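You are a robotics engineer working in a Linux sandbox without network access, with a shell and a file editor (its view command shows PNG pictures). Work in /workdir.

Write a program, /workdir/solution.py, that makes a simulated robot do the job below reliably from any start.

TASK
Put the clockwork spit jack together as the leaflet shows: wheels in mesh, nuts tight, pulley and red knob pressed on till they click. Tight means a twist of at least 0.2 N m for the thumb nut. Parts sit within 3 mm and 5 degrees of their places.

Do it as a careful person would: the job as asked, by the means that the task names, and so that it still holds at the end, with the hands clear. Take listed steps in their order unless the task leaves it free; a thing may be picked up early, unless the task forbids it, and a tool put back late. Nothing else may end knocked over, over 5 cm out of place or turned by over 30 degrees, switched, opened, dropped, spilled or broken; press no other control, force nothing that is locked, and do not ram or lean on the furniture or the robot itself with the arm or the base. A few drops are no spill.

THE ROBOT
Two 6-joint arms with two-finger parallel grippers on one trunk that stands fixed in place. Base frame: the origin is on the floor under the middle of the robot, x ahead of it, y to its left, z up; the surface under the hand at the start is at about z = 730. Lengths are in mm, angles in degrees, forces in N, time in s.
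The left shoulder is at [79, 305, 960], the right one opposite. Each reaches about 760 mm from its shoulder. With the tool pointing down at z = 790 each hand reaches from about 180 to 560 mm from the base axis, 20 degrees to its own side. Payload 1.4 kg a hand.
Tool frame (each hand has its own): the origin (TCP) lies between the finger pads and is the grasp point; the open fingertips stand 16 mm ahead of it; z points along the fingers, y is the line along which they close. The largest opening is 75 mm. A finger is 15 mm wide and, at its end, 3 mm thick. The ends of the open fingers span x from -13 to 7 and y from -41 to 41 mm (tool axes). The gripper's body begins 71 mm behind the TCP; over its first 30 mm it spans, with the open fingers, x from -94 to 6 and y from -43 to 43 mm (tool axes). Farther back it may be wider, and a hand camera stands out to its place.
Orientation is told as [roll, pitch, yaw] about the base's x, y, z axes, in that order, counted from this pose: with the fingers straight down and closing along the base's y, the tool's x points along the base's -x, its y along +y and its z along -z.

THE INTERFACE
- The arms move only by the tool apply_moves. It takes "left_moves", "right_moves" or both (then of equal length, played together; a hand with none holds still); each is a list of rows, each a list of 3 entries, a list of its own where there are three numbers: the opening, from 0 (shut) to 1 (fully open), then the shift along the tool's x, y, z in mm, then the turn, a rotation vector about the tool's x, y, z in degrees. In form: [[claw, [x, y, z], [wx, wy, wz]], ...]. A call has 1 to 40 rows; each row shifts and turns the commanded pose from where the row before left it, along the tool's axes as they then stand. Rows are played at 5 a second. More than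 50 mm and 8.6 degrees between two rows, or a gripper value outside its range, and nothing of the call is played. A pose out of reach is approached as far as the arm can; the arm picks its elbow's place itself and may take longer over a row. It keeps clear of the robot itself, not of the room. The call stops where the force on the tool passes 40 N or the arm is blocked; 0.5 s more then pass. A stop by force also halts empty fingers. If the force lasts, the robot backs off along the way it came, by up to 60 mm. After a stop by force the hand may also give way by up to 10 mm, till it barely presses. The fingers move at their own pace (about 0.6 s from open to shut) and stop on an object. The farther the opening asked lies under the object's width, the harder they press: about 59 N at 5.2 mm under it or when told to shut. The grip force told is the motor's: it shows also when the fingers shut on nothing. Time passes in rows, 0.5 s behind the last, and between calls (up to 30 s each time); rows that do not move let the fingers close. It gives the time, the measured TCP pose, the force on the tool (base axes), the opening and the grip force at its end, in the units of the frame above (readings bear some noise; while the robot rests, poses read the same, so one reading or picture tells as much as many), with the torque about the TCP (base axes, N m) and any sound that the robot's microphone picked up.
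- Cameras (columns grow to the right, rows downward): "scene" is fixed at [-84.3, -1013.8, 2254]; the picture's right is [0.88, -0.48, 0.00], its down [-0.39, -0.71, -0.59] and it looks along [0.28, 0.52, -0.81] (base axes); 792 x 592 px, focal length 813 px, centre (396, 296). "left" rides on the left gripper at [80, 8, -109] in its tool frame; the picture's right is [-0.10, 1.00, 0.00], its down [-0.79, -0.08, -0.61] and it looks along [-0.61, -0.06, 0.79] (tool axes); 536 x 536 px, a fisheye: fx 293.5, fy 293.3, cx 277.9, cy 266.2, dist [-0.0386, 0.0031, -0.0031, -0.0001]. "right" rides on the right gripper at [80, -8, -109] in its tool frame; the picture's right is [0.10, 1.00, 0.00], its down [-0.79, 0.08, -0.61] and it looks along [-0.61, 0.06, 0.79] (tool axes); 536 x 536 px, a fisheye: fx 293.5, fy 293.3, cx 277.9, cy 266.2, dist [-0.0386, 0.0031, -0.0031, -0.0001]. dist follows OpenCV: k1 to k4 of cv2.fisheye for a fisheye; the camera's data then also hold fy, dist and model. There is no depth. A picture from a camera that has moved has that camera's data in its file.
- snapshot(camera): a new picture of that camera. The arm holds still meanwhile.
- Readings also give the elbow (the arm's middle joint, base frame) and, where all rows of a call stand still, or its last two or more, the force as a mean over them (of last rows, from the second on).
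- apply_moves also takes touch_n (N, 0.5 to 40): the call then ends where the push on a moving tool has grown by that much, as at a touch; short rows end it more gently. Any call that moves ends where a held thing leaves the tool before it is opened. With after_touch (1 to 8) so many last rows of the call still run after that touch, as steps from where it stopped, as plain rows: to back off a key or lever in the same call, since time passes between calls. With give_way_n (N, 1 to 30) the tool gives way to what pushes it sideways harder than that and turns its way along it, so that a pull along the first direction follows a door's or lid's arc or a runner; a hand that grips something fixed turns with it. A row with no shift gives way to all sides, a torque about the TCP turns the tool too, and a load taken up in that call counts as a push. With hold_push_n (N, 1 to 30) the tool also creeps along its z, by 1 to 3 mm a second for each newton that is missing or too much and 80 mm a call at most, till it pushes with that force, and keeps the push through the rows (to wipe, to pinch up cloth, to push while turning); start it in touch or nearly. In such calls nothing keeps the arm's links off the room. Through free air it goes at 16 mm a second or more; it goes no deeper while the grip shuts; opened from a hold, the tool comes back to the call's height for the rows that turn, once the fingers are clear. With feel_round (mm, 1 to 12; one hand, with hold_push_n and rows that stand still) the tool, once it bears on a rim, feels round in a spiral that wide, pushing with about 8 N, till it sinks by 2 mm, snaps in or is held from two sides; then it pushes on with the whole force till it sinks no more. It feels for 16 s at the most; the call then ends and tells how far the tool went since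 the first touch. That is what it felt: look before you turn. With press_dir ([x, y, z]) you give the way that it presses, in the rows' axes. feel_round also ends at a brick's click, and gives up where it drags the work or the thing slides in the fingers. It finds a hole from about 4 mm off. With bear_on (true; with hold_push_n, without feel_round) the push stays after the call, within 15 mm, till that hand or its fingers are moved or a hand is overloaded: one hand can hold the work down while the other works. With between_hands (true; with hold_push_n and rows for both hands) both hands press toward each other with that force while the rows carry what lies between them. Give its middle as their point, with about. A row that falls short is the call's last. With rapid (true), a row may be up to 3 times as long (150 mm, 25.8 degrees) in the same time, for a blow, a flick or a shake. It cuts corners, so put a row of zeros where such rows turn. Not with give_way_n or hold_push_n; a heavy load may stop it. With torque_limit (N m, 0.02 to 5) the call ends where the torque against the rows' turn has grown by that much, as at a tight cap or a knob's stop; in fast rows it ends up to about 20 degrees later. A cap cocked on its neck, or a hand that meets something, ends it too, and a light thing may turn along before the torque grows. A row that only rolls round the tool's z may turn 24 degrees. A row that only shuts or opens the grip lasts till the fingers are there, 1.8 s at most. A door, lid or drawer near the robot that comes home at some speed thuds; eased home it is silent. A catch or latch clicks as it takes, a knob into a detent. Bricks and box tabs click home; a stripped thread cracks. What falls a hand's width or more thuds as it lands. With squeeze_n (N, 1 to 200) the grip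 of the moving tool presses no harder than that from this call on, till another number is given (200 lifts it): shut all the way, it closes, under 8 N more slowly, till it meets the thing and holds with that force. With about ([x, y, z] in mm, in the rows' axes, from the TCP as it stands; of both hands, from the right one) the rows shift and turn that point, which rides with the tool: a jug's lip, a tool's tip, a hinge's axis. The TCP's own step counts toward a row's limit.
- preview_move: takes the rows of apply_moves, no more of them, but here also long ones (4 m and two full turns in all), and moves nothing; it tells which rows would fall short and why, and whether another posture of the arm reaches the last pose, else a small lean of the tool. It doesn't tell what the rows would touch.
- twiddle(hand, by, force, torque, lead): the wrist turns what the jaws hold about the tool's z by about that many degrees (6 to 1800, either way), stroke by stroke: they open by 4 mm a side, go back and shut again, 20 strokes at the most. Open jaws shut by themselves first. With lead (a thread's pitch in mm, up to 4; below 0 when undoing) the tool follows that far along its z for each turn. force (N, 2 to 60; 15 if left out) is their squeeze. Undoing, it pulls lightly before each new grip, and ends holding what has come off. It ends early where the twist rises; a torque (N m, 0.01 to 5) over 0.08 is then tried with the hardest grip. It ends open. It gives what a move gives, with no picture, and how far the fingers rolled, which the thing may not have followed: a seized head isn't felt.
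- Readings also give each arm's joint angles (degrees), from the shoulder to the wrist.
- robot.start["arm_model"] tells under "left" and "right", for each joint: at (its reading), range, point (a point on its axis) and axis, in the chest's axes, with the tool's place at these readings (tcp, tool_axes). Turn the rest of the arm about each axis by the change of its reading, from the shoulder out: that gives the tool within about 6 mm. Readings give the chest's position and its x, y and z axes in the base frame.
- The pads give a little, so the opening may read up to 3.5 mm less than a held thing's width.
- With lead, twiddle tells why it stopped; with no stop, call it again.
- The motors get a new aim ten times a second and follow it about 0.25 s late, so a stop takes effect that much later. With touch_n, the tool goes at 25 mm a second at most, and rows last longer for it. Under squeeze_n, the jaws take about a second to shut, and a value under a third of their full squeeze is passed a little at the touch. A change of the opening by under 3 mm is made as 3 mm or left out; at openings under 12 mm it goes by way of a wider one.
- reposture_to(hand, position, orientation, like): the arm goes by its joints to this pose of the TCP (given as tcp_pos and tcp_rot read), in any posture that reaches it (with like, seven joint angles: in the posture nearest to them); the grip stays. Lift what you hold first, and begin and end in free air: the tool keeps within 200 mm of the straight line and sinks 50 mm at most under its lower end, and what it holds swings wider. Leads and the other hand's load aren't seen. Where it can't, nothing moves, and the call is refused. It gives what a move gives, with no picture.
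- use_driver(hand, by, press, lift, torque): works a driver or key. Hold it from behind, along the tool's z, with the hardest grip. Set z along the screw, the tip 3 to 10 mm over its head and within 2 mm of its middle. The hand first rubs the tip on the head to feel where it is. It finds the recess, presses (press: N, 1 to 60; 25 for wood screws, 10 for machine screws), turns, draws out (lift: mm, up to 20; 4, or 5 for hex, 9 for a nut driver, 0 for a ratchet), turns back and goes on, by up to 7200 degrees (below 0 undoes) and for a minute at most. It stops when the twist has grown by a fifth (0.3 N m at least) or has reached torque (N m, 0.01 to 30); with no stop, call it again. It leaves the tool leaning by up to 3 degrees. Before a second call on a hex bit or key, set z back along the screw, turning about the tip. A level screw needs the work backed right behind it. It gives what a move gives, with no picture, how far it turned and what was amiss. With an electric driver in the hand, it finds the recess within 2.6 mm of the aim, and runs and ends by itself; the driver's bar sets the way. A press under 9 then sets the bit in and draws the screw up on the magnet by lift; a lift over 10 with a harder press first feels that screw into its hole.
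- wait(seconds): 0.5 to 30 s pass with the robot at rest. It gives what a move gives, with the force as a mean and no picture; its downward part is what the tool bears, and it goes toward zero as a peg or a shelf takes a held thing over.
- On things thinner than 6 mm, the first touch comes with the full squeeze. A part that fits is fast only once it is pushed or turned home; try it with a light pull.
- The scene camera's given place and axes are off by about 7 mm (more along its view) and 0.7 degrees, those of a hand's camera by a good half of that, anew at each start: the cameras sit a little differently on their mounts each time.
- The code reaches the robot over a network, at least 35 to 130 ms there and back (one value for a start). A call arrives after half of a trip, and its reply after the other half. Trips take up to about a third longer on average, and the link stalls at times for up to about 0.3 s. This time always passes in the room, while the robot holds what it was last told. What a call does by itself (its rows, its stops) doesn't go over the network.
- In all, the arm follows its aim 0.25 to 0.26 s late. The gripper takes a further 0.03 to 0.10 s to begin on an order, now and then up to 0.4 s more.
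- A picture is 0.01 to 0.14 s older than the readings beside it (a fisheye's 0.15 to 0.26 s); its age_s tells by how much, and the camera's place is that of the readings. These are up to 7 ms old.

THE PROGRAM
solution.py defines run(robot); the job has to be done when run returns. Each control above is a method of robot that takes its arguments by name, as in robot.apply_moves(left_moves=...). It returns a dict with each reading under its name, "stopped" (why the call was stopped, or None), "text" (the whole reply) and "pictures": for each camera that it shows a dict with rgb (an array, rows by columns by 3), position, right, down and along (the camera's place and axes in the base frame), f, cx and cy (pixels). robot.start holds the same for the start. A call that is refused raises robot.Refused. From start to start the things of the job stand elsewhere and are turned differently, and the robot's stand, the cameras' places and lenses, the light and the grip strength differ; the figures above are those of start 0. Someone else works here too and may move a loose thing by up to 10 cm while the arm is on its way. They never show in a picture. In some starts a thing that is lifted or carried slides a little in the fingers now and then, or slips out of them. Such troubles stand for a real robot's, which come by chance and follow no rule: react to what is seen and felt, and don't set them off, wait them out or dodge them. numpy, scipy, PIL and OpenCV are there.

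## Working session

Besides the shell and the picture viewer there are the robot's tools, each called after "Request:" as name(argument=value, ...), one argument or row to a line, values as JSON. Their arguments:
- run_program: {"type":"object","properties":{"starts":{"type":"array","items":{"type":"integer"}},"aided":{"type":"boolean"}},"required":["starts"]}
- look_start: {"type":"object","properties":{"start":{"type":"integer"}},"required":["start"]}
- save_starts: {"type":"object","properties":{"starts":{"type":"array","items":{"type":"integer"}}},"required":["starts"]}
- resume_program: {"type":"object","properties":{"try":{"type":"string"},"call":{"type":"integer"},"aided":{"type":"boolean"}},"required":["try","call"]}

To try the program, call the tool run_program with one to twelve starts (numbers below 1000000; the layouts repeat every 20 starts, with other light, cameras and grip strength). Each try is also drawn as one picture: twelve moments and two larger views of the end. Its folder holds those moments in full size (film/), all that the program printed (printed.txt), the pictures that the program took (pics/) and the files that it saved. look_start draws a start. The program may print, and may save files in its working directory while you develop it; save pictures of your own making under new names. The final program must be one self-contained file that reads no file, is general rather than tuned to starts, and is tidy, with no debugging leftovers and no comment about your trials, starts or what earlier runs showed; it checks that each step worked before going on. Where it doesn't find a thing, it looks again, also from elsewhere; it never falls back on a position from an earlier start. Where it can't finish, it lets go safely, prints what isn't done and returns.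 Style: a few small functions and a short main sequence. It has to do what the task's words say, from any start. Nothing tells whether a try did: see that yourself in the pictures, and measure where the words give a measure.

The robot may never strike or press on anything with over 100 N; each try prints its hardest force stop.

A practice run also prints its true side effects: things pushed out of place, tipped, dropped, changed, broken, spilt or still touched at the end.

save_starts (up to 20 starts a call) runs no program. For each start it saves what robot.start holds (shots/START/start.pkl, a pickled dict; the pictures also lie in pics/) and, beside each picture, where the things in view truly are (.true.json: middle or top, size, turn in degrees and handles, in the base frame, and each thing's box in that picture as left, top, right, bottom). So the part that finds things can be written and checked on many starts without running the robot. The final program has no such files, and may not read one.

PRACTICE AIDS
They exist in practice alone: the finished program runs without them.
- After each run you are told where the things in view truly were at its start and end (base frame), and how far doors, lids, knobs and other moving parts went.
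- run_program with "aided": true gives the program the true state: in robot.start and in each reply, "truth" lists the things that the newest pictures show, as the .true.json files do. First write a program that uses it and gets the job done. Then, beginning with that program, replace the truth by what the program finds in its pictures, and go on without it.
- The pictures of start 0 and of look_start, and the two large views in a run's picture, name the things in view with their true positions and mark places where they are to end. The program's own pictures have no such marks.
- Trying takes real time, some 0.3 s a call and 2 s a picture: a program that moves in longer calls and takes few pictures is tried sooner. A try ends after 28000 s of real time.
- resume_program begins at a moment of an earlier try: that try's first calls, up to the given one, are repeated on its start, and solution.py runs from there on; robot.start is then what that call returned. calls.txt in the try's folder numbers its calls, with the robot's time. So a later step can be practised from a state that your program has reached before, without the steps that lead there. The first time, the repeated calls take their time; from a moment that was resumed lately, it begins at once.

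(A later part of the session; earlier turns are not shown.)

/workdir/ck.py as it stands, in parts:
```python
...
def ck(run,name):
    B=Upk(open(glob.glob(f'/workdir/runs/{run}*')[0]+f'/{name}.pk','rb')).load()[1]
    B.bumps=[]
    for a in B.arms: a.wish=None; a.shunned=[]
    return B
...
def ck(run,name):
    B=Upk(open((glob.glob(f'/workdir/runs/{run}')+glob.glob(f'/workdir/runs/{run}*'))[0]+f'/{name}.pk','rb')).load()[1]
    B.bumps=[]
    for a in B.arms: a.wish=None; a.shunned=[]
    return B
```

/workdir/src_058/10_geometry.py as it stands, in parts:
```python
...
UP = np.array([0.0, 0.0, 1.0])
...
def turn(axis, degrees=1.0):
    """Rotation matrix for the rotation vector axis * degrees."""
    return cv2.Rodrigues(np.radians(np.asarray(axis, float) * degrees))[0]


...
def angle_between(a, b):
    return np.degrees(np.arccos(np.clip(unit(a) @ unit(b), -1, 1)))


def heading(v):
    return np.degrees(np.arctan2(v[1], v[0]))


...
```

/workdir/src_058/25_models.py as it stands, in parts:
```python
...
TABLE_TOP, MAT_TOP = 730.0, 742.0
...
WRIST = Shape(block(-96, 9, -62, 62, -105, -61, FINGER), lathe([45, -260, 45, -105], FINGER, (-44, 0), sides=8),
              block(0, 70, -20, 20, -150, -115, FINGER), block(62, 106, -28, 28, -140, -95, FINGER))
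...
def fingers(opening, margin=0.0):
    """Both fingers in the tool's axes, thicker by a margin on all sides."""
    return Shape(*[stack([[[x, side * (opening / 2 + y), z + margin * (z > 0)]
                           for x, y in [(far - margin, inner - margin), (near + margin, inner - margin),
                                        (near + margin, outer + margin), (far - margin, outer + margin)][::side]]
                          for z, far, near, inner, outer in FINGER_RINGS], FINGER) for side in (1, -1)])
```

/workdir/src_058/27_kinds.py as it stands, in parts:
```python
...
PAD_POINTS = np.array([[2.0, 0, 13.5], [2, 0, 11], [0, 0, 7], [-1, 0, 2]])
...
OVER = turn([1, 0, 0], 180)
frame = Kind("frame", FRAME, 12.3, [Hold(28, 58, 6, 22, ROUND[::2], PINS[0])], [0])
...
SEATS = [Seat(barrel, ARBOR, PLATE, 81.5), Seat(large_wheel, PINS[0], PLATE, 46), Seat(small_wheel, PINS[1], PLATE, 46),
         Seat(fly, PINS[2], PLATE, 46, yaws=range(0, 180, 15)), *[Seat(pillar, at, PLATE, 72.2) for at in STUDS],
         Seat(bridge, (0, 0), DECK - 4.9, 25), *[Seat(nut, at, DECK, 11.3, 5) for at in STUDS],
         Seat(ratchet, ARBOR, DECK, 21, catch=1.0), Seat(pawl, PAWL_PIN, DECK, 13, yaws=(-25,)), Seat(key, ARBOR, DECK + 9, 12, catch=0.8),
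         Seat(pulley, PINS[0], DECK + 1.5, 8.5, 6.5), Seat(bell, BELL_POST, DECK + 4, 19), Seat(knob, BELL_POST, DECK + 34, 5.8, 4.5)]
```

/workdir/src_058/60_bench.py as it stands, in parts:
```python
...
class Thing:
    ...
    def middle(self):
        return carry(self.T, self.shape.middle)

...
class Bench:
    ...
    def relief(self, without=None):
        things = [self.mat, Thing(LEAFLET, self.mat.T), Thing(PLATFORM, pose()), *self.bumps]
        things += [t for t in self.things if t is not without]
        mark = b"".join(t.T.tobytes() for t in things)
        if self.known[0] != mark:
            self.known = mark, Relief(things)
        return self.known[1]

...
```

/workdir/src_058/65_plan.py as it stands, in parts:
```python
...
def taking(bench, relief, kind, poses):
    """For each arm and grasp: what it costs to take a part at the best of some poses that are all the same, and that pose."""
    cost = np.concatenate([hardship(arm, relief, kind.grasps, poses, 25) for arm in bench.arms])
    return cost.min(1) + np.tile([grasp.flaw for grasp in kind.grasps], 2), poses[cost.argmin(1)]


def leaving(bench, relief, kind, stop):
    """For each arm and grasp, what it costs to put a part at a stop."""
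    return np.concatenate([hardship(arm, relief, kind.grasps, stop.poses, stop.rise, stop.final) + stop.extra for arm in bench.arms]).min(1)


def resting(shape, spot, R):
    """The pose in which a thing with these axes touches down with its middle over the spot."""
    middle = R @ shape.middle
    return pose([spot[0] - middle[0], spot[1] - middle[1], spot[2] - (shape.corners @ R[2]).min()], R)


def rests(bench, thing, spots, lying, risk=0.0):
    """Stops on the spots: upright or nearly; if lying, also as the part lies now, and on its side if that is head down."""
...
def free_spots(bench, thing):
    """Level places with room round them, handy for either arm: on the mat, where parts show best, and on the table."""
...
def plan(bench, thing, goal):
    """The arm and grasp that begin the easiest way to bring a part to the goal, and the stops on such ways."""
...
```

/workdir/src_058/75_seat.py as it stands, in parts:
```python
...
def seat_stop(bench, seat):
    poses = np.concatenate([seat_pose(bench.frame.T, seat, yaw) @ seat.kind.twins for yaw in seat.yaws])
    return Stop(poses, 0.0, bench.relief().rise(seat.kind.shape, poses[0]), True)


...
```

View /workdir/v/z.png

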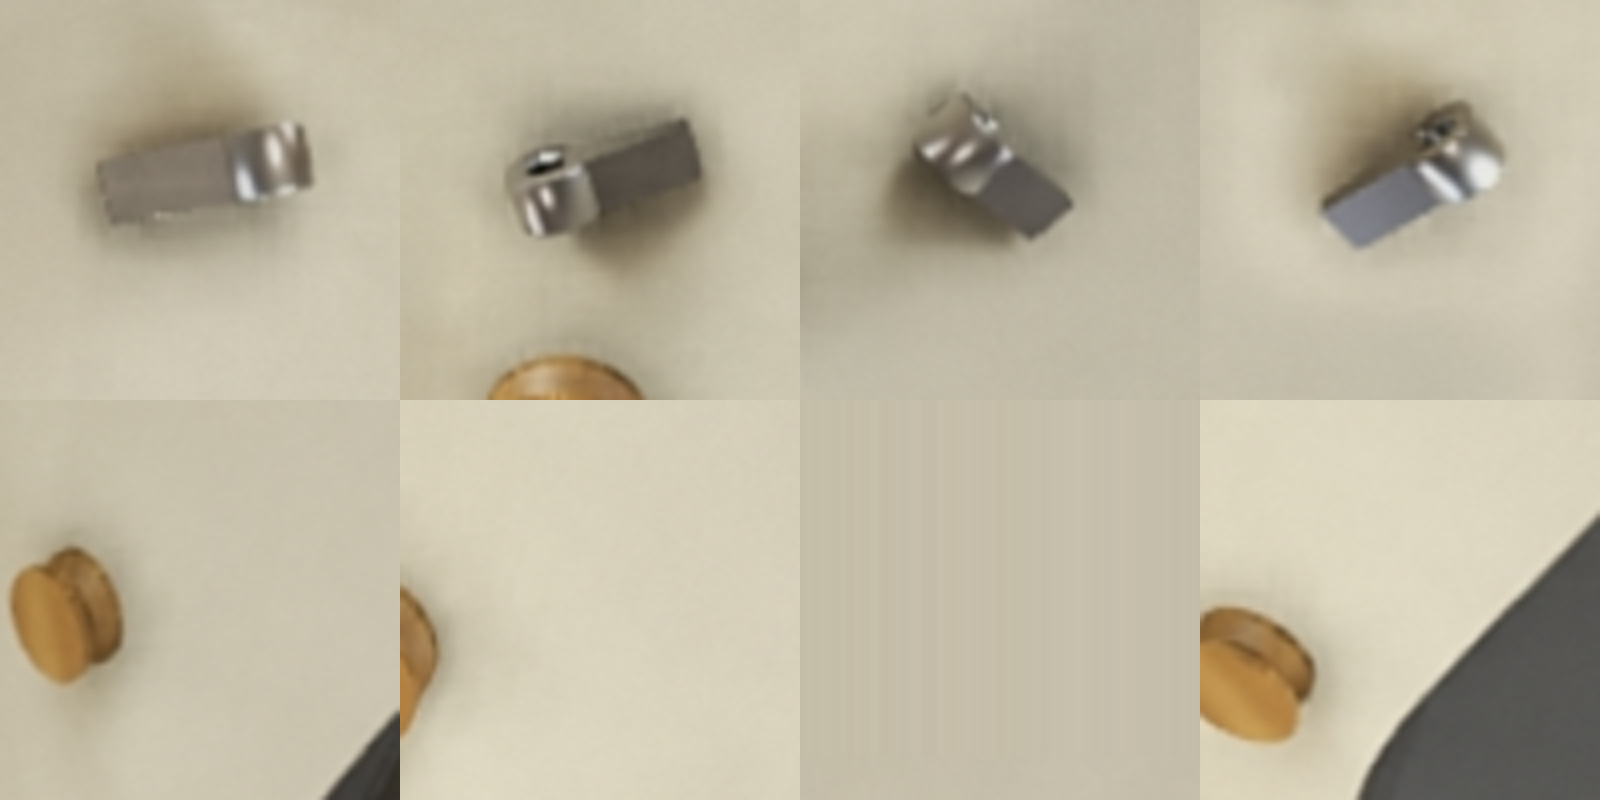

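```bash
cd /workdir; export OMP_NUM_THREADS=1 OPENBLAS_NUM_THREADS=1; cat dev.py | head -30; cat > cover2.py <<'E'
"""which lying poses of the pawl have a plan"""
from ih import *
import dev,sys,time
last=[0]
def sy(*a): last[0]=a
dev.say=sy
run=sys.argv[1]
B=ck(run,'s12'); seat=SEATS[12]; k=seat.kind; th=[t for t in B.loose if t.kind is k][0]; t0=time.time()
print(len(k.grasps), 'frame',B.frame.T[:3,3], heading(B.frame.T[:3,0]))
spots=[[492,-188,MAT_TOP],[330,230,TABLE_TOP],[600,-80,MAT_TOP]]
for t in B.loose:
    if t is not th and min(np.linalg.norm(t.middle[:2]-s[:2]) for s in np.array(spots))<70: B.things.remove(t)
for name,R in [('side',turn([0,1,0],11.6)@turn([1,0,0],90)),('side2',turn([0,1,0],11.6)@turn([1,0,0],-90)),('over',OVER)]:
    s=''
    for spot in spots:
        for az in (20,64,170,260):
            th.T=resting(k.shape,spot,turn(UP,az)@R)
            try: a,g,st=plan(B,th,seat_stop(B,seat)); s+=f'{last[0][4]:.0f}+{last[0][5]:.0f} '
            except Stuck: s+='. '
        s+='| '
    print(name,round(time.time()-t0),s,flush=True)
E
timeout 280 python3 cover2.py 056_start78; cat src/75_seat* 
```

```text
import glob,pickle,sys,json,time
import numpy as np,cv2
np.set_printoptions(precision=2,suppress=True,linewidth=200)
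import os
try: os.remove("/workdir/v/m.png")
except OSError: pass
for _f in sorted(glob.glob('/workdir/src/[0-8]*.py')): exec(compile(open(_f).read(),_f,'exec'))
def crop(v,c,half=50,scale=5,things=(),blockers=(),gamma=0.75,aspect=1.0,dots=True):
    """upright pinhole crop around world point c with model edges drawn"""
    c=np.array(c,float); z=unit(c-v.eye); x=unit(np.cross(z,UP)) if abs(z[2])<0.97 else unit(np.cross(z,-v.T[:3,1])*-1); y=np.cross(z,x)
    H=int(2*half*scale); W=int(H*aspect)
    a,b=np.meshgrid((np.arange(W)-W/2)/scale,(np.arange(H)-H/2)/scale)
    im=cv2.remap(v.rgb,v.project(c+a[...,None]*x+b[...,None]*y).astype(np.float32),None,cv2.INTER_CUBIC)
    im=(255*(im/255)**gamma).astype(np.uint8); L=np.linalg.norm(c-v.eye)
    for k,(s,T) in enumerate(things):
        P=v.trace(s,T,[t for j,t in enumerate(things) if j!=k]+list(blockers),2.0)[0]-v.eye
        for p in P:
            u=int(round((p@x/(p@z)*L*scale+W/2))); w=int(round((p@y/(p@z)*L*scale+H/2)))
            if 0<=u<W-1 and 0<=w<H-1: im[w:w+(2 if scale>3 else 1),u:u+(2 if scale>3 else 1)]=[(0,255,0),(255,0,255),(0,255,255),(255,0,0)][k%4]
    return im
def tile(ims,cols,out='/workdir/v/m.png',labels=None):
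    h=max(i.shape[0] for i in ims); w=max(i.shape[1] for i in ims); W=np.zeros((h*((len(ims)+cols-1)//cols),w*min(cols,len(ims)),3),np.uint8)
    for k,i in enumerate(ims):
        W[k//cols*h:k//cols*h+i.shape[0],k%cols*w:k%cols*w+i.shape[1]]=i
        if labels is not None: cv2.putText(W,str(labels[k]),(k%cols*w+2,k//cols*h+12),0,0.42,(255,255,0),1)
    cv2.imwrite(out,W[...,::-1])
def edge_ids(shape,T,eye,spacing):
    a,b,n1,n2=shape.edges.transpose(1,0,2); look=carry(inverse(T),eye)-a
    one,two=(look*n1).sum(1)>0,(look*n2).sum(1)>0; ids=np.nonzero((one!=two)|(shape.sharp&one))[0]
    ends=np.cumsum(np.linalg.norm(np.cross((b-a)[ids],unit(look[ids])),axis=1)); at=np.arange(spacing/2,ends[-1],spacing); i=np.searchsorted(ends,at)
1167 frame [307.95  -6.42 733.17] -86.23238867714758
side 55 . . . . | . . . . | . . . . | 
side2 109 . . . . | . . . . | . . . . | 
over 175 . . . . | . . . . | . . . . | 
# ---------------------------------------------------------------- putting parts on their pegs

PRESSED = pulley, knob
HOME = 2.7     # a part that comes this near to its height is down
TIGHT = 0.42   # the twist on a nut to go for, with the wrist's friction


def seat_pose(frame_pose, seat, yaw=0.0):
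    return frame_pose @ pose([*seat.at, seat.height], turn(UP, yaw))


def seat_stop(bench, seat):
    poses = np.concatenate([seat_pose(bench.frame.T, seat, yaw) @ seat.kind.twins for yaw in seat.yaws])
    return Stop(poses, 0.0, bench.relief().rise(seat.kind.shape, poses[0]), True)


def jack_in(bench, view, without=None):
    """The frame's pose as one view shows it; a part to do without counts only as being in the way."""
    jack, blockers = bench.jack(without), [without.body] if without else []
    trust = trust_about(bench.frame.T, view.T, [1.5, 1.5, 1.5, 0.3, 0.3, 0.3])
    spread = np.linalg.inv(trust) + np.diag(np.square([5, 5, 0, 0, 0, 3]))
    T, share, _ = fit(jack, bench.frame.T, [view], np.linalg.inv(spread), (6, 4, 3, 2, 1.5, 1, 1, 0.7, 0.7), blockers)
    say('jack', round(share, 2), gap(T, bench.frame.T))
    snap(view, bench.frame.middle, 130, [(jack, T), *blockers], f'jack {share:.2f}')
    if share < 0.32:
        bench.frame.sure = False
        raise Stuck("the frame isn't where it was")
    return T


def follow_jack(bench, view, without=None):
    """Takes over where a view shows the jack to stand, but not how aslant; gives the pose as seen."""
    seen = jack_in(bench, view, without)
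    bench.move_jack(nudged(bench.frame.T, gap(seen, bench.frame.T) * [1, 1, 1, 0, 0, 1]))
    return seen


def height_over(bench, thing, views):
    """How much higher a part on the jack sits than it should, the share of its edges that the views show there, and its pose."""
    for view in views:
        view.T = bench.frame.T @ inverse(jack_in(bench, view, thing)) @ view.T
    bodies, spread = bench.bodies_near(thing.middle, thing), np.array([0.7, 0.7, 1.5, 0.7, 0.7, 3])
    guesses = [raised(thing.T, height) for height in range(0, 13, 3)]
    guesses += [thing.T @ pose(R=turn(UP, yaw)) for yaw in range(-56, 17, 8) if yaw and thing.kind is pawl]
    fits = [fit(thing.shape, guess, views, spread, (2, 1.5, 1, 0.7), bodies) for guess in guesses]
    T, share, _ = max(fits, key=lambda found: found[1] * (1.3 if (found[0] - thing.T)[2, 3] < HOME else 1))
    say('height', thing.kind.name, len(views), [(round(f[1], 2), (f[0] - thing.T)[2, 3].round(1)) for f in fits], gap(T, thing.T))
    snap(views[0], thing.middle, thing.shape.radius + 25, [(thing.shape, T)], f'seated {share:.2f}')
    return carry(T - thing.T, thing.shape.corners)[:, 2].max(), share, T


def home_of(bench, seat, T):
    """Where a part that is turned like T has to end on a seat."""
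    return seat_pose(bench.frame.T, seat, heading((inverse(bench.frame.T) @ T)[:3, 0]) if len(seat.yaws) > 1 else seat.yaws[0])


def left_on(bench, seat, T):
    """Where such a part comes to rest when it is let go on its peg: a nut stays on top of its thread."""
    return raised(home_of(bench, seat, T), (seat.lead - seat.sink) * (seat.kind is nut))


def askew(thing, T):
    """Whether a part that is seen at T points the wrong way; only the pawl is free to."""
    return thing.kind is pawl and abs(gap(T, thing.T)[5]) > 3.5


def is_home(bench, thing, views=()):
    """Whether a part sits on its peg as it should by now; where it doesn't, it is taken to be as it is seen."""
    thing.T, thing.sure = thing.T if thing.kind is nut else home_of(bench, thing.seat, thing.T), True
    height, share, T = height_over(bench, thing, views) if views else (0, 0, None)
    if height > HOME - 0.5 or share < 0.3 or askew(thing, T):
        height, share, T = height_over(bench, thing, look_round(bench, thing.middle, 170))
    if share < 0.2:
        bench.things.remove(thing)
        bench.lost[thing.kind] = thing.middle
        raise Stuck(f"the {thing.kind.name} isn't on its peg")
    home = thing.clicked if thing.kind in PRESSED else height < HOME and not askew(thing, T)
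    thing.T = thing.T if home else T
    return home


def hover(bench, arm, seat):
    """Hangs a held part over its peg and measures both; gives the pose that it is to end in."""
    stop, goal = next_stop(bench, arm, [seat_stop(bench, seat)])
    place = inverse(bench.frame.T) @ goal
    bench.go(arm, eased(arm, raised(goal, stop.rise + 6) @ inverse(arm.held)))
    view = arm.look()
    in_hand(arm, view)
    arm.thing.T = arm.part
    return seat.kind.nearest(follow_jack(bench, view, arm.thing) @ place, arm.part)


def tap_in(arm, seat, goal):
    """Taps a part on its peg's tip, each time at the likeliest place, till it slips over it; gives its offset from the goal then."""
    tip, errors = raised(goal, seat.lead), np.stack(np.meshgrid(*[np.arange(-6, 6.1, 0.5)] * 3, indexing="ij"), -1)
    along = errors @ unit(tip[:3, 3] - (arm.tool() @ arm.camera())[:3, 3])    # a camera errs most along its line of sight
    odds = (1 + ((errors ** 2).sum(-1) - along ** 2) / 6 + along ** 2 / 24) ** -3.5
    aside = 0.0
    for _ in range(round(20 / seat.catch ** 2) + 8):
        rim = (odds * errors[..., 2]).sum() / odds.sum()
        wish = errors[:, :, 0, :2].reshape(-1, 2)[cv2.GaussianBlur(odds.sum(2), (0, 0), 2).argmax()] + aside
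        steer(arm, tip, [*wish, rim + 4])
        arm.settle(pose([*wish, rim + 3]) @ tip @ inverse(arm.held), 1.0, arm.held[:3, 3], 2)
        at = steer(arm, tip, [*wish, rim - 5], 2)
        if at[2] < rim - 1.5:
            at = steer(arm, tip, [*at[:2], rim - 9], 2)
        caught, below = 0.9 * np.exp(-((errors - at)[..., :2] ** 2).sum(-1) ** 2 / seat.catch ** 4) + 0.003, errors[..., 2] - at[2]
        inside = odds * caught * (1 + (np.minimum(below, 7) - seat.sink) ** 2 / 3) ** -3
        if np.linalg.norm(at[:2] - wish) > 9:
            break
        odds = odds * (1 - caught) * (1 + below ** 2 / 3) ** -3
        say('tap', wish, round(rim, 1), at, arm.force, (inside.sum() / odds.sum()).round(2))
        if inside.sum() > 4 * odds.sum():
            return at + seat.lead * UP
        aside = 2.5 * (inside.sum() > 0.5 * odds.sum() and not aside)    # where it may be in, a tap beside the hole tells the tip's height
        odds += inside
    raise Stuck(f"the {seat.kind.name} doesn't find its peg")


def slide_home(arm, seat, goal, at):
    """Lowers a part along its peg; where it catches, a toothed one is turned to and fro and any other shifted."""
    kind, toothed = seat.kind, seat.kind in (large_wheel, small_wheel, fly)
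    for k in range(13):
        twist = (-1) ** k * ((k + 1) // 2 % 3) * (8 if toothed else {bridge: 1.5, ratchet: 4, key: 4}.get(kind, 0))
        aside, turned = turn(UP, 135 * k)[:2, 0] * min(2 * k, 4) * (not toothed), goal @ pose(R=turn(UP, twist))
        for height in np.r_[np.arange((was := at[2]) - (12 if k == 0 else 5), 6, -12), -4 if k == 0 else -2]:
            at = steer(arm, turned, [*0.7 * at[:2] + aside, height])
            say('slide', twist, aside, round(height), at, gap(arm.part, goal)[3:], arm.force)
            if at[2] > height + 4:
                break
        low = min(HOME, 1.3 + 0.3 * k) if toothed else HOME    # teeth that stand on teeth hold it only a little higher
        if np.linalg.norm(at[:2]) > 12 or at[2] < low and (kind is not bridge or k > 2 and was - at[2] < 0.7):
            break
    if np.linalg.norm(at[:2]) > 12 or at[2] > np.clip(seat.lead - 10, HOME, 11):    # from well down its peg it may still drop home
        raise Stuck(f"the {kind.name} doesn't go home")


def press_home(arm, goal, at):
    """Presses a part on, harder and harder, till it clicks."""
    for arm.push in range(6, 31, 3):
        at = steer(arm, goal, at - UP)
        say('press', arm.push, at, arm.force)
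        if arm.thing.clicked:
            return
    raise Stuck(f"the {arm.thing.kind.name} doesn't click")


def mount(bench, arm, seat):
    """Puts the part in a hand on its seat; a nut only on top of its thread."""
    thing, goal = arm.thing, hover(bench, arm, seat)
    at = tap_in(arm, seat, goal)
    if seat.kind in PRESSED:
        press_home(arm, goal, at)
    elif seat.kind is not nut:
        slide_home(arm, seat, goal, at)
    say('end', gap(arm.part, goal))
    thing.seat = seat
    let_go(bench, arm, left_on(bench, seat, arm.part))
    if not is_home(bench, thing, [arm.look()]) and seat.kind is not nut:
        raise Stuck(f"the {thing.kind.name} doesn't sit right")
    return thing


def sweep(bench, arm, thing):
    """The longest run of free tool poses that grip a nut and go clockwise round it, 8 degrees apart."""
    grip, turns = pose([0, 0, 22], FINGERS_DOWN), np.arange(0, 720, 8)
    poses = np.array([thing.T @ pose(R=turn(UP, -angle)) @ grip for angle in turns])
    free = (arm.ease(poses) > 5) & (bench.relief(without=thing).hand_room(poses, 36) > 1.0)
    ends = np.flatnonzero(np.diff(np.r_[0, free, 0])).reshape(-1, 2)
    first, last = ends[np.diff(ends).argmax()] if len(ends) else (0, 0)
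    return poses[first:min(last, first + 30)]


def twist_on(arm, thing):
    """The torque about a nut's axis that the hand bears."""
    return arm.torque[2] + np.cross(arm.tool()[:3, 3] - thing.T[:3, 3], arm.force)[2] / 1000


def regrip(arm, poses, squeeze):
    """Turns the open hand back through the poses and shuts it at the first."""
    here = np.argmin([np.linalg.norm(arm.solve(T) - arm.joints) for T in poses])
    arm.follow([arm.solve(T) for T in poses[here::-1]], free=True)
    if np.linalg.norm(arm.settle(poses[0], 1.5, tries=2)) > 6:
        raise Stuck("the fingers don't get round the nut")
    arm.grip(0, squeeze_n=squeeze)
    if abs(arm.width - 24.5) > 3.5:
        raise Stuck("the fingers missed the nut")


def ease_off(arm):
    arm.relax()
    arm.grip(35)


def tighten(arm, thing, poses):
    """Turns a nut on by small steps, feeling the twist; tells whether it is tight."""
    regrip(arm, poses, 60)
    twists = []
    for angle in range(4, min(8 * len(poses), 81), 4):
        arm.follow([arm.solve(nudged(poses[0], np.r_[0, 0, 0, -angle * UP], thing.T[:3, 3]))])
        twists.append(twist_on(arm, thing))
        if twists[-1] > TIGHT:
            break
    say('tighten', np.round(twists, 2).tolist())
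    ease_off(arm)
    return min(twists[-2:]) > 0.75 * TIGHT


def screw_down(bench, thing):
    """Spins a nut down its thread, stroke by stroke, and tightens it."""
    arm = max(bench.arms, key=lambda arm: len(sweep(bench, arm, thing)) - np.linalg.norm(arm.tool()[:3, 3] - thing.middle) / 100)
    if len(poses := sweep(bench, arm, thing)) < 6:
        raise Stuck("there is no room to turn a nut")
    bench.go(arm, raised(poses[len(poses) // 2], 30), 35)
    follow_jack(bench, arm.look())
    poses, turned, home = sweep(bench, arm, thing), 0, seat_pose(bench.frame.T, thing.seat)
    arm.settle(raised(poses[len(poses) // 2], 15), 1.5)
    arm.move(poses[len(poses) // 2], 4)
    while turned < 9 * 360:
        regrip(arm, poses, 25)
        stopped = arm.follow([arm.solve(raised(T, -1.5 * (turned < 360) - k / 45)) for k, T in enumerate(poses)], torque_limit=0.15)
        stroke = 8 * np.argmin([np.linalg.norm(arm.solve(T) - arm.joints) for T in poses]) + 8
        say('stroke', turned, stroke, stopped, (arm.tool() - poses[0])[:3, 3], arm.force, twist_on(arm, thing).round(2))
        ease_off(arm)
        turned += stroke
        thing.T = raised(thing.T, -min(stroke / 360, (thing.T - home)[2, 3]))
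        poses = sweep(bench, arm, thing)
        likely = stopped and (stroke < 40 or (thing.T - home)[2, 3] < 2.5)
        if (likely or turned > 7 * 360) and tighten(arm, thing, poses):
            thing.T = home
            arm.move(raised(arm.tool(), 30), 6)
            if is_home(bench, thing, [arm.look()]):
                return
            raise Stuck("a nut sits too high")
    arm.move(raised(arm.tool(), 30), 6)
    height, _, T = height_over(bench, thing, look_round(bench, thing.middle, 170))
    if height > 4.5:
        thing.T, thing.sure, thing.seat = T, False, None
    raise Stuck("a nut doesn't come tight")
```

```bash
cd /workdir; export OMP_NUM_THREADS=1 OPENBLAS_NUM_THREADS=1; cat > _d.py <<'E'
from ih import *
import dev,sys,time
B=ck('056_start78','s12'); seat=SEATS[12]; k=seat.kind; th=[t for t in B.loose if t.kind is k][0]
G=k.grasps
def desc(g):
    z=g.T[:3,2]; return (round(g.width), round(angle_between(z,-UP)*np.sign(np.cross(-UP,z)@g.T[:3,1]+1e-9)), round(heading(g.T[:3,1])), g.T[:3,3].round(1).tolist())
th.T=resting(k.shape,[492,-188,MAT_TOP],turn(UP,64)@turn([0,1,0],11.6)@turn([1,0,0],90))
for t in B.loose:
    if t is not th and np.linalg.norm(t.middle[:2]-th.middle[:2])<70: B.things.remove(t)
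first,_=taking(B,B.relief(),k,th.T@k.twins)
rel=B.relief(without=th)
up=np.min([leaving(B,rel,k,s) for s in rests(B,th,free_spots(B,th),False)],0)
goal=leaving(B,rel,k,seat_stop(B,seat))
for name,c in (('take side',first),('leave up',up),('goal',goal)):
    d={}
    for i in np.flatnonzero(np.isfinite(c)):
        e=desc(G[i%len(G)]); key_=(e[0],e[1]); d[key_]=min(d.get(key_,99),round(c[i],1))
    print(name,sorted(d.items()))
print(PAD_POINTS); print(fingers(0).corners[fingers(0).corners[:,2]>0]); print(WRIST.corners)
print([desc(g) for g in G if g.width>20 and desc(g)[2]==0 and abs(desc(g)[1]) in (40,50,60)])
E
python3 _d.py; grep -n "def hand_room" -A22 src/60_bench*
```

```text
take side []
leave up [((12, -60), np.float64(2.1)), ((12, -50), np.float64(1.4)), ((12, -40), np.float64(1.3)), ((12, -30), np.float64(1.1)), ((12, -20), np.float64(1.1)), ((12, -10), np.float64(1.1)), ((12, 0), np.float64(1.2)), ((12, 10), np.float64(1.3)), ((12, 20), np.float64(1.4)), ((12, 30), np.float64(1.6)), ((12, 40), np.float64(2.3)), ((12, 50), np.float64(2.4)), ((28, -50), np.float64(1.5)), ((28, -40), np.float64(1.3)), ((28, -30), np.float64(1.1)), ((28, -20), np.float64(1.1)), ((28, -10), np.float64(1.1)), ((28, 0), np.float64(1.2)), ((28, 10), np.float64(1.3)), ((28, 20), np.float64(1.5)), ((28, 30), np.float64(1.6))]
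goal [((12, -70), np.float64(20.4)), ((12, -60), np.float64(16.2)), ((12, -50), np.float64(10.8)), ((12, -40), np.float64(7.7)), ((12, -30), np.float64(3.5)), ((12, -20), np.float64(1.6)), ((12, -10), np.float64(1.1)), ((12, 0), np.float64(2.8)), ((12, 10), np.float64(4.8)), ((12, 20), np.float64(9.3)), ((12, 30), np.float64(13.3)), ((12, 40), np.float64(17.5)), ((12, 50), np.float64(24.5)), ((28, -30), np.float64(9.9)), ((28, -20), np.float64(6.8)), ((28, 0), np.float64(6.1))]
[[ 2.   0.  13.5]
 [ 2.   0.  11. ]
 [ 0.   0.   7. ]
 [-1.   0.   2. ]]
[[-8.   0.   9. ]
 [ 7.5  0.   9. ]
 [ 7.5  3.3  9. ]
 [-8.   3.3  9. ]
 [-2.8  0.  16. ]
 [ 6.8  0.  16. ]
 [ 6.8  2.5 16. ]
 [-2.8  2.5 16. ]
 [-8.   0.   9. ]
 [ 7.5  0.   9. ]
 [ 7.5  3.3  9. ]
 [-8.   3.3  9. ]
 [-8.  -3.3  9. ]
 [ 7.5 -3.3  9. ]
 [ 7.5 -0.   9. ]
 [-8.  -0.   9. ]
 [-2.8 -2.5 16. ]
 [ 6.8 -2.5 16. ]
 [ 6.8 -0.  16. ]
 [-2.8 -0.  16. ]
 [-8.  -3.3  9. ]
 [ 7.5 -3.3  9. ]
 [ 7.5 -0.   9. ]
 [-8.  -0.   9. ]]
[[ -96.    -62.   -105.  ]
 [   9.    -62.   -105.  ]
 [   9.     62.   -105.  ]
 [ -96.     62.   -105.  ]
 [ -96.    -62.    -61.  ]
 [   9.    -62.    -61.  ]
 [   9.     62.    -61.  ]
 [ -96.     62.    -61.  ]
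 [ -96.    -62.   -105.  ]
 [   9.    -62.   -105.  ]
 [   9.     62.   -105.  ]
 [ -96.     62.   -105.  ]
 [  -0.06   18.2  -260.  ]
 [ -25.8    43.94 -260.  ]
 [ -62.2    43.94 -260.  ]
 [ -87.94   18.2  -260.  ]
 [ -87.94  -18.2  -260.  ]
 [ -62.2   -43.94 -260.  ]
 [ -25.8   -43.94 -260.  ]
 [  -0.06  -18.2  -260.  ]
 [  -0.06   18.2  -105.  ]
 [ -25.8    43.94 -105.  ]
 [ -62.2    43.94 -105.  ]
 [ -87.94   18.2  -105.  ]
 [ -87.94  -18.2  -105.  ]
 [ -62.2   -43.94 -105.  ]
 [ -25.8   -43.94 -105.  ]
 [  -0.06  -18.2  -105.  ]
 [  -0.06   18.2  -260.  ]
 [ -25.8    43.94 -260.  ]
 [ -62.2    43.94 -260.  ]
 [ -87.94   18.2  -260.  ]
 [ -87.94  -18.2  -260.  ]
 [ -62.2   -43.94 -260.  ]
 [ -25.8   -43.94 -260.  ]
 [  -0.06  -18.2  -260.  ]
 [   0.    -20.   -150.  ]
 [  70.    -20.   -150.  ]
 [  70.     20.   -150.  ]
 [   0.     20.   -150.  ]
 [   0.    -20.   -115.  ]
 [  70.    -20.   -115.  ]
 [  70.     20.   -115.  ]
 [   0.     20.   -115.  ]
 [   0.    -20.   -150.  ]
 [  70.    -20.   -150.  ]
 [  70.     20.   -150.  ]
 [   0.     20.   -150.  ]
 [  62.    -28.   -140.  ]
 [ 106.    -28.   -140.  ]
 [ 106.     28.   -140.  ]
 [  62.     28.   -140.  ]
 [  62.    -28.    -95.  ]
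 [ 106.    -28.    -95.  ]
 [ 106.     28.    -95.  ]
 [  62.     28.    -95.  ]
 [  62.    -28.   -140.  ]
 [ 106.    -28.   -140.  ]
 [ 106.     28.   -140.  ]
 [  62.     28.   -140.  ]]
[(28, 60, 0, [8.1, -12.7, 13.4]), (28, 60, 0, [8.1, -12.7, 9.5]), (28, 60, 0, [8.1, -10.5, 13.4]), (28, 60, 0, [8.1, -10.5, 8.3]), (28, 60, 0, [8.1, -6.1, 13.4]), (28, 60, 0, [8.1, -6.1, 8.0]), (28, 60, 0, [8.1, -1.2, 13.4]), (28, 60, 0, [8.1, -1.2, 6.4]), (28, 50, 0, [8.1, -11.6, 11.6]), (28, 50, 0, [8.1, -11.6, 14.4]), (28, 50, 0, [8.1, -9.7, 14.4]), (28, 50, 0, [8.1, -9.7, 10.0]), (28, 50, 0, [8.1, -5.4, 14.4]), (28, 50, 0, [8.1, -5.4, 9.0]), (28, 50, 0, [8.1, -0.9, 14.4]), (28, 50, 0, [8.1, -0.9, 6.6]), (28, 40, 0, [8.1, -10.2, 16.1]), (28, 40, 0, [8.1, -8.6, 16.1]), (28, 40, 0, [8.1, -4.5, 16.1]), (28, 40, 0, [8.1, -0.5, 16.1]), (28, -40, 0, [8.1, 7.1, 18.6]), (28, -40, 0, [8.1, 5.5, 18.6]), (28, -40, 0, [8.1, 4.5, 18.6]), (28, -40, 0, [8.1, 2.1, 18.6]), (28, -50, 0, [8.1, 9.1, 14.7]), (28, -50, 0, [8.1, 9.1, 17.5]), (28, -50, 0, [8.1, 7.1, 17.5]), (28, -50, 0, [8.1, 7.1, 13.1]), (28, -50, 0, [8.1, 5.4, 17.5]), (28, -50, 0, [8.1, 5.4, 9.0]), (28, -50, 0, [8.1, 2.2, 5.0]), (28, -60, 0, [8.1, 10.7, 13.0]), (28, -60, 0, [8.1, 10.7, 15.9]), (28, -60, 0, [8.1, 8.5, 15.9]), (28, -60, 0, [8.1, 8.5, 11.7]), (28, -60, 0, [8.1, 6.1, 15.9]), (28, -60, 0, [8.1, 6.1, 8.0]), (28, -60, 0, [8.1, 2.2, 4.6])]
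57:    def hand_room(self, poses, opening, load=None):
58-        """The same for a hand with its load, which is a shape and its pose in the tool's axes."""
59-        tips, rest = hand_points(round(opening))
60-        if load:
61-            tips = np.vstack([tips, carry(load[1], load[0].skin(4.0))])
62-        return np.minimum(self.room(poses, tips), self.room(poses, rest) - 5)
63-
64-    def opening_at(self, tool, width):
65-        """How wide to open the fingers round a part so as to leave them most room."""
66-        return max(np.minimum(width + GAPS, 75), key=lambda opening: self.hand_room(tool[None], opening)[0] + opening / 8)
67-
68-    def way_in(self, tool, opening):
69-        """The pose beside a grasp at which the open fingers come down with most room."""
70-        along = unit(tool[:3, 1] * [1, 1, 0])
71-        offsets = np.array([a * np.cross(UP, along) + b * along for a, b in product((0, -4, 4), (0, -2, 2))])
72-        rooms = self.hand_room(np.array([pose(offset + 4 * UP) @ tool for offset in offsets]), opening)
73-        return pose(offsets[np.argmax(np.minimum(rooms, 5) - np.linalg.norm(offsets, axis=1) / 3)]) @ tool
74-
75-    def rise(self, shape, T):
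76-        """How far a thing at this pose has to go up to hang clear of everything."""
77-        points = carry(T, shape.skin(2.0))
78-        return max(20, (self.tops[2][self.cells(points)] - points[:, 2]).max() + 8)
79-
```

```bash
cd /workdir; cat src/80_main* src/90_run*; ls runs/058_start211 runs/056_start78; grep -h "height pawl" runs/05[1-6]_*/log.txt | sed 's/\[(.*)\]//' | cut -c1-120; grep -n "def matches" -A45 src/57_find*
```

```text
# ---------------------------------------------------------------- the job

TRIES, SEARCHES = 8, 3    # how often a step may fail, and a search for a part


def whole_jack():
    return Shape(FRAME.placed(pose()), *[seat.kind.shape.placed(seat_pose(pose(), seat, seat.yaws[0])) for seat in SEATS])


def in_the_way(bench, site):
    """A loose part that would lie too near the jack on this site to be taken up with ease."""
    for thing in bench.loose:
        distance = footing(site, thing.middle) - thing.shape.radius
        if distance < 100:
            reliefs = bench.relief(), Relief([bench.mat, Thing(whole_jack(), site), *bench.loose])
            plain, beside = (taking(bench, relief, thing.kind, thing.T @ thing.kind.twins)[0].min() for relief in reliefs)
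            if distance < 12 or beside > plain + REGRASP:
                return thing


def choose_site(bench):
    """The frame's place for the work: on the bare table within easy reach of both hands, with few parts in the way."""
    sites = [pose([x, y, TABLE_TOP], turn(UP, heading(bench.mat.T[:3, 0]) - 90)) for x in range(280, 351, 5) for y in range(-60, 61, 10)]
    sites = [T for T in sites if 70 - TABLE_HALF[0] < carry(inverse(bench.mat.T), T[:3, 3])[0] < -195]
    return min(sites, key=lambda T: np.linalg.norm(T[:2, 3] - SITE) / 60
               + sum(np.clip((60 - footing(T, thing.middle)) / 30, 0, 1) for thing in bench.loose))


def bring_frame(bench):
    """Clears a place in front of the robot and carries the frame there."""
    site = choose_site(bench)
    while thing := in_the_way(bench, site):
        stops = list(rests(bench, thing, free_spots(bench, thing), False))
        aside = Stop(np.concatenate([stop.poses for stop in stops]), np.concatenate([stop.extra for stop in stops]), 25, False)
        arm = fetch(bench, lambda: thing, aside)
        put_down(bench, arm, next_stop(bench, arm, [aside])[1])
    yaws = np.arange(0, 360, 15)
    poses = np.array([site @ pose(R=turn(UP, yaw)) for yaw in yaws])
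    free = (bench.relief(bench.frame).room(poses, FRAME.skin(6.0)) > 4) | (yaws % 180 == 0)
    goal = Stop(poses[free], np.where(yaws % 180, 3 * REGRASP + np.abs(wrap(yaws, 180)) / 10, yaws / 90)[free], 45, False)
    while min(frame.apart(bench.frame.T, T) @ np.array([1, 4]) for T in poses[::12]) > 40:
        arm = fetch(bench, lambda: bench.frame, goal)
        put_down(bench, arm, next_stop(bench, arm, [goal])[1])
        follow_jack(bench, arm.look())


def part_for(bench, seat):
    """The handiest loose part for a seat."""
    if not any(thing.kind is seat.kind for thing in bench.loose):
        search(bench, seat.kind)
    place = seat_pose(bench.frame.T, seat)[:3, 3]
    return min((thing for thing in bench.loose if thing.kind is seat.kind), key=lambda thing: np.linalg.norm(thing.middle - place))


def fill(bench, seat):
    """Puts a part on a seat and makes it fast; one that sits badly there is taken off and put on anew."""
    thing = next((thing for thing in bench.seated if thing.seat == seat), None)
    if not thing or not is_home(bench, thing) and seat.kind is not nut:
        thing = mount(bench, fetch(bench, lambda: thing or part_for(bench, seat), seat_stop(bench, seat)), seat)
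    if seat.kind is nut:
        screw_down(bench, thing)


def persist(bench, step, *arguments):
    """Does a step, beginning anew with empty hands where something goes amiss."""
    for arm in bench.arms:
        arm.wish, arm.shunned, bench.in_vain = None, [], 0
    for tries in range(TRIES):
        try:
            if tries:
                recover(bench)
            return step(bench, *arguments)
        except Stuck as trouble:
            say('TROUBLE', trouble)
            if tries == TRIES - 1 or bench.in_vain > SEARCHES:
                raise
            print(f"Trying again, as {trouble}.")
def run(robot):
    bench, to_do = Bench(robot), list(SEATS)
    try:
        get_bearings(bench)
        persist(bench, bring_frame)
        while to_do:
            persist(bench, fill, to_do[0])
            to_do.pop(0)
    except Exception as trouble:
        say('CRASH', traceback.format_exc())
        print(f"Not done, as {trouble}:", ", ".join(seat.kind.name for seat in to_do))
        for arm in bench.arms:
            with suppress(Stuck, robot.Refused):
                unload(bench, arm)
    for arm in bench.arms:
        with suppress(Stuck, robot.Refused):
            bench.park(arm)
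runs/056_start78:
arm.pk
bring_frame.pk
calls.txt
film
film.png
log.txt
pics
printed.txt
s0.pk
s1.pk
s10.pk
s11.pk
s12.pk
s13.pk
s14.pk
s15.pk
s16.pk
s2.pk
s3.pk
s4.pk
s5.pk
s6.pk
s7.pk
s8.pk
s9.pk
solution.py
views.pk
x0142_pick.jpg
x0151_hand.jpg
x0158_jack.jpg
x0164_pick.jpg
x0173_hand.jpg
x0195_pick.jpg
x0203_hand.jpg
x0207_hand.jpg
x0207_jack.jpg
x0226_jack.jpg
x0226_seated.jpg
x0230_pick.jpg
x0236_hand.jpg
x0240_hand.jpg
x0240_jack.jpg
x0251_jack.jpg
x0251_seated.jpg
x0255_pick.jpg
x0264_hand.jpg
x0268_hand.jpg
x0268_jack.jpg
x0278_jack.jpg
x0278_seated.jpg
x0281_pick.jpg
x0289_hand.jpg
x0293_hand.jpg
x0293_jack.jpg
x0306_jack.jpg
x0306_seated.jpg
x0309_pick.jpg
x0315_hand.jpg
x0318_hand.jpg
x0318_jack.jpg
x0332_jack.jpg
x0332_seated.jpg
x0335_pick.jpg
x0341_hand.jpg
x0345_hand.jpg
x0345_jack.jpg
x0358_jack.jpg
x0358_seated.jpg
x0362_pick.jpg
x0370_hand.jpg
x0374_hand.jpg
x0374_jack.jpg
x0388_jack.jpg
x0388_seated.jpg
x0395_pick.jpg
x0407_hand.jpg
x0411_hand.jpg
x0411_jack.jpg
x0426_jack.jpg
x0426_seated.jpg
x0439_inspect.jpg
x0442_pick.jpg
x0449_hand.jpg
x0453_hand.jpg
x0453_jack.jpg
x0466_jack.jpg
x0466_seated.jpg
x0472_jack.jpg
x0543_jack.jpg
x0543_seated.jpg
x0548_pick.jpg
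x0555_hand.jpg
x0558_hand.jpg
x0558_jack.jpg
x0566_jack.jpg
x0566_seated.jpg
x0569_jack.jpg
x0684_jack.jpg
x0684_seated.jpg
x0687_pick.jpg
x0694_hand.jpg
x0697_hand.jpg
x0697_jack.jpg
x0715_jack.jpg
x0715_seated.jpg
x0718_jack.jpg
x0838_jack.jpg
x0838_seated.jpg
x0843_pick.jpg
x0848_hand.jpg
x0851_hand.jpg
x0851_jack.jpg
x0861_jack.jpg
x0861_seated.jpg
x0867_pick.jpg
x0872_hand.jpg
x0875_hand.jpg
x0875_jack.jpg
x0883_jack.jpg
x0883_seated.jpg
x0896_inspect.jpg
x0899_pick.jpg
x0907_hand.jpg
x0910_hand.jpg
x0927_inspect.jpg
x0930_pick.jpg
x0936_hand.jpg
x0940_hand.jpg
x0958_inspect.jpg
x0961_pick.jpg
x0967_hand.jpg
x0971_hand.jpg
x0988_inspect.jpg
x0991_pick.jpg
x0996_hand.jpg
x1000_hand.jpg
x1018_inspect.jpg
x1021_pick.jpg
x1028_hand.jpg
x1032_hand.jpg
x1049_inspect.jpg
x1053_pick.jpg
x1061_hand.jpg
x1065_hand.jpg
x1076_pick.jpg
x1082_hand.jpg
x1085_hand.jpg
x1085_jack.jpg
x1103_jack.jpg
x1103_seated.jpg
x1108_pick.jpg
x1113_hand.jpg
x1117_hand.jpg
x1117_jack.jpg
x1130_jack.jpg
x1130_seated.jpg
x1134_pick.jpg
x1146_inspect.jpg
x1161_pick.jpg
x1168_hand.jpg
x1172_hand.jpg
x1172_jack.jpg
x1180_jack.jpg
x1180_seated.jpg
x1183_pick.jpg
x1188_hand.jpg
x1191_hand.jpg
x1191_jack.jpg
x1206_jack.jpg
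x1206_seated.jpg

runs/058_start211:
calls.txt
film
film.png
pics
printed.txt
solution.py
[990] ## height pawl 1  [ 0.6 -0.3 -0.6  0.1  0.1 -0.4]
[1057] ## height pawl 1  [ 0.8 -0.1  0.3  0.1  0.   0.1]
[1098] ## height pawl 1  [ 0.7  0.1 -0.4 -0.1 -0.1  1. ]
[1091] ## height pawl 1  [ 0.1  0.2 -0.2 -0.1 -0.1 -0.1]
[865] ## height pawl 1  [ 0.4  0.   0.8 -0.  -0.   0.6]
[858] ## height pawl 1  [ 0.5  0.   0.1 -0.   0.1 -0.6]
[910] ## height pawl 1  [ 0.2 -0.1 -0.1 -0.   0.2 -1.3]
[1506] ## height pawl 1  [-0.  -0.3 -0.3  0.1  0.   0.2]
[1013] ## height pawl 1  [ 0.3  0.2 -0.1 -0.1  0.  -0.7]
[977] ## height pawl 1  [ 0.3  0.1  0.4 -0.1  0.  -0.7]
[1102] ## height pawl 1  [ 0.3  0.1 -0.2 -0.  -0.   1.4]
[1142] ## height pawl 1  [-0.  -0.2 -0.2  0.  -0.1  0.8]
[1001] ## height pawl 1  [-0.2  0.2  0.  -0.2  0.   2.8]
[996] ## height pawl 1  [ 0.1  0.2  0.1 -0.2  0.1 -0.1]
[1117] ## height pawl 1  [ 0.8  0.3 -0.5 -0.2 -0.  -1.3]
[1061] ## height pawl 1  [-0.1  0.   0.1  0.1 -0.   1.4]
[926] ## height pawl 1  [-0.6  0.3 -0.  -0.1 -0.1 -0.5]
[887] ## height pawl 1  [ 0.   0.1  0.2 -0.  -0.1 -0.5]
[883] ## height pawl 1  [ 0.7 -0.3 -0.5  0.2  0.1  0.4]
[1071] ## height pawl 1  [ 0.6  0.2  0.3 -0.2  0.   0.8]
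[1029] ## height pawl 1  [ 0.6 -0.1 -0.3 -0.   0.1  0.1]
[953] ## height pawl 1  [ 0.7  0.   0.8 -0.1  0.1  0. ]
139:def matches(kind, R, floors, clues):
140-    """The best few poses of a part that has one of the axes R and rests on one of the floors, with their support by the clues."""
141-    poses = np.tile(np.eye(4, dtype=np.float32), (len(floors), len(R), 1, 1))
142-    poses[..., :3, :3], poses[..., :2, 3] = R, clues[0].centre[:2] - (R @ kind.shape.middle)[:, :2]
143-    poses[..., 2, 3] = np.subtract.outer(floors, (R[:, 2] @ kind.shape.corners.T).min(1))
144-    poses, scores = poses.reshape(-1, 4, 4), 0
145-    for k, clue in enumerate(clues):
146-        scores = scores + np.concatenate([clue.support(kind, part) for part in np.array_split(poses, len(poses) // 300 + 1)])
147-        best = np.argsort(-scores.max((1, 2)))[:max(30, len(poses) // (4 if k else 1))]
148-        poses, scores = poses[best], scores[best]
149-    shifts = np.transpose(np.unravel_index(scores.reshape(len(poses), -1).argmax(1), scores.shape[1:])) - SHIFT
150-    poses[:, :2, 3] += shifts * clues[0].cell
151-    return poses.astype(float), scores.max((1, 2)) / len(clues)
152-
153-
154-def recognise(kind, R, centre, floors, views, blockers):
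155-    """How much speaks for a part near the centre, and its likeliest pose; R are the axes to begin from."""
156-    clues, guesses, best = [Evidence(view, centre, blockers, cell_for(kind)) for view in views], [], (0.0, None)
157-    for T in matches(kind, R, floors, clues)[0][:150]:
158-        if all((np.array(kind.apart(T, other)) > (3, 20)).any() or upright(T, 1) != upright(other, 1) for other in guesses):
159-            guesses.append(T)
160-    for guess in guesses[:5] + [T for T in guesses[5:] if upright(T, 1)][:1]:
161-        tilt = 0.3 if abs(guess[2, 2]) > 0.9998 else 8 if len(views) > 1 else 2
162-        T, share, _ = fit(kind.shape, guess, views, np.array([3, 3, 0.7 + tilt / 10, tilt, tilt, 8]), (3, 2, 1.5, 1, 1, 1), blockers)
163-        borne = np.mean([clue.support(kind, T[None])[0, SHIFT, SHIFT] for clue in clues])
164-        usual = 1.15 if upright(guess, 1) else 1 if T[2, 2] > -0.3 or kind.flip is not None else 0.9
165-        best = max(best, (share * borne * usual, kind.nearest(T, guess)), key=lambda b: b[0])
166-    return best
167-
168-
169-def best_views(views, point, count=6):
170-    """The views that show a point nearest and from the most sides."""
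171-    around = point + 22 * np.vstack([np.eye(3), -np.eye(3)])
172-    merits = {view: view.sees(around).mean() ** 2 / np.linalg.norm(view.eye - point) ** 2 for view in views}
173-    chosen = []
174-    while len(chosen) < count and max(merits.values(), default=0) > 450 ** -2:
175-        chosen.append(max(merits, key=merits.get))
176-        merits = {view: merit * min(1, 0.5 + angle_between(view.eye - point, chosen[-1].eye - point) / 60)
177-                  for view, merit in merits.items() if view not in chosen}
178-    return chosen
```

```bash
cd /workdir; cat runs/058_start211/printed.txt; ls runs/058_start211/pics | sort -n | grep png | tail -42 | tr '\n' ' '; cat > _z.py <<'E'
import cv2,json,numpy as np,glob,os
fs=sorted(glob.glob('runs/058_start211/pics/*.png'),key=lambda f:int(os.path.basename(f).split('_')[0]))[-24:]
out=[]
for f in fs:
    im=cv2.resize(cv2.imread(f)[60:400,100:440],(300,300)); cv2.putText(im,os.path.basename(f),(3,14),0,.5,(0,255,255),1); out.append(im)
cv2.imwrite('v/z.png',np.vstack([np.hstack(out[i:i+6]) for i in range(0,24,6)]))
E
python3 _z.py
```

```text
Trying again, as the fingers don't get round the frame.
Trying again, as the pawl may sit badly in the fingers.
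962_left.png 972_left.png 973_left.png 978_left.png 987_left.png 990_left.png 993_left.png 996_left.png 1000_left.png 1006_left.png 1009_left.png 1022_left.png 1029_right.png 1033_right.png 1036_right.png 1039_right.png 1042_right.png 1050_right.png 1054_right.png 1063_right.png 1067_right.png 1070_right.png 1073_right.png 1081_left.png 1089_left.png 1094_left.png 1105_left.png 1110_left.png 1113_left.png 1121_left.png 1126_right.png 1131_right.png 1135_right.png 1148_right.png 1152_right.png 1158_right.png 1162_right.png 1171_right.png 1175_right.png 1180_right.png 1184_right.png 1195_right.png 
```

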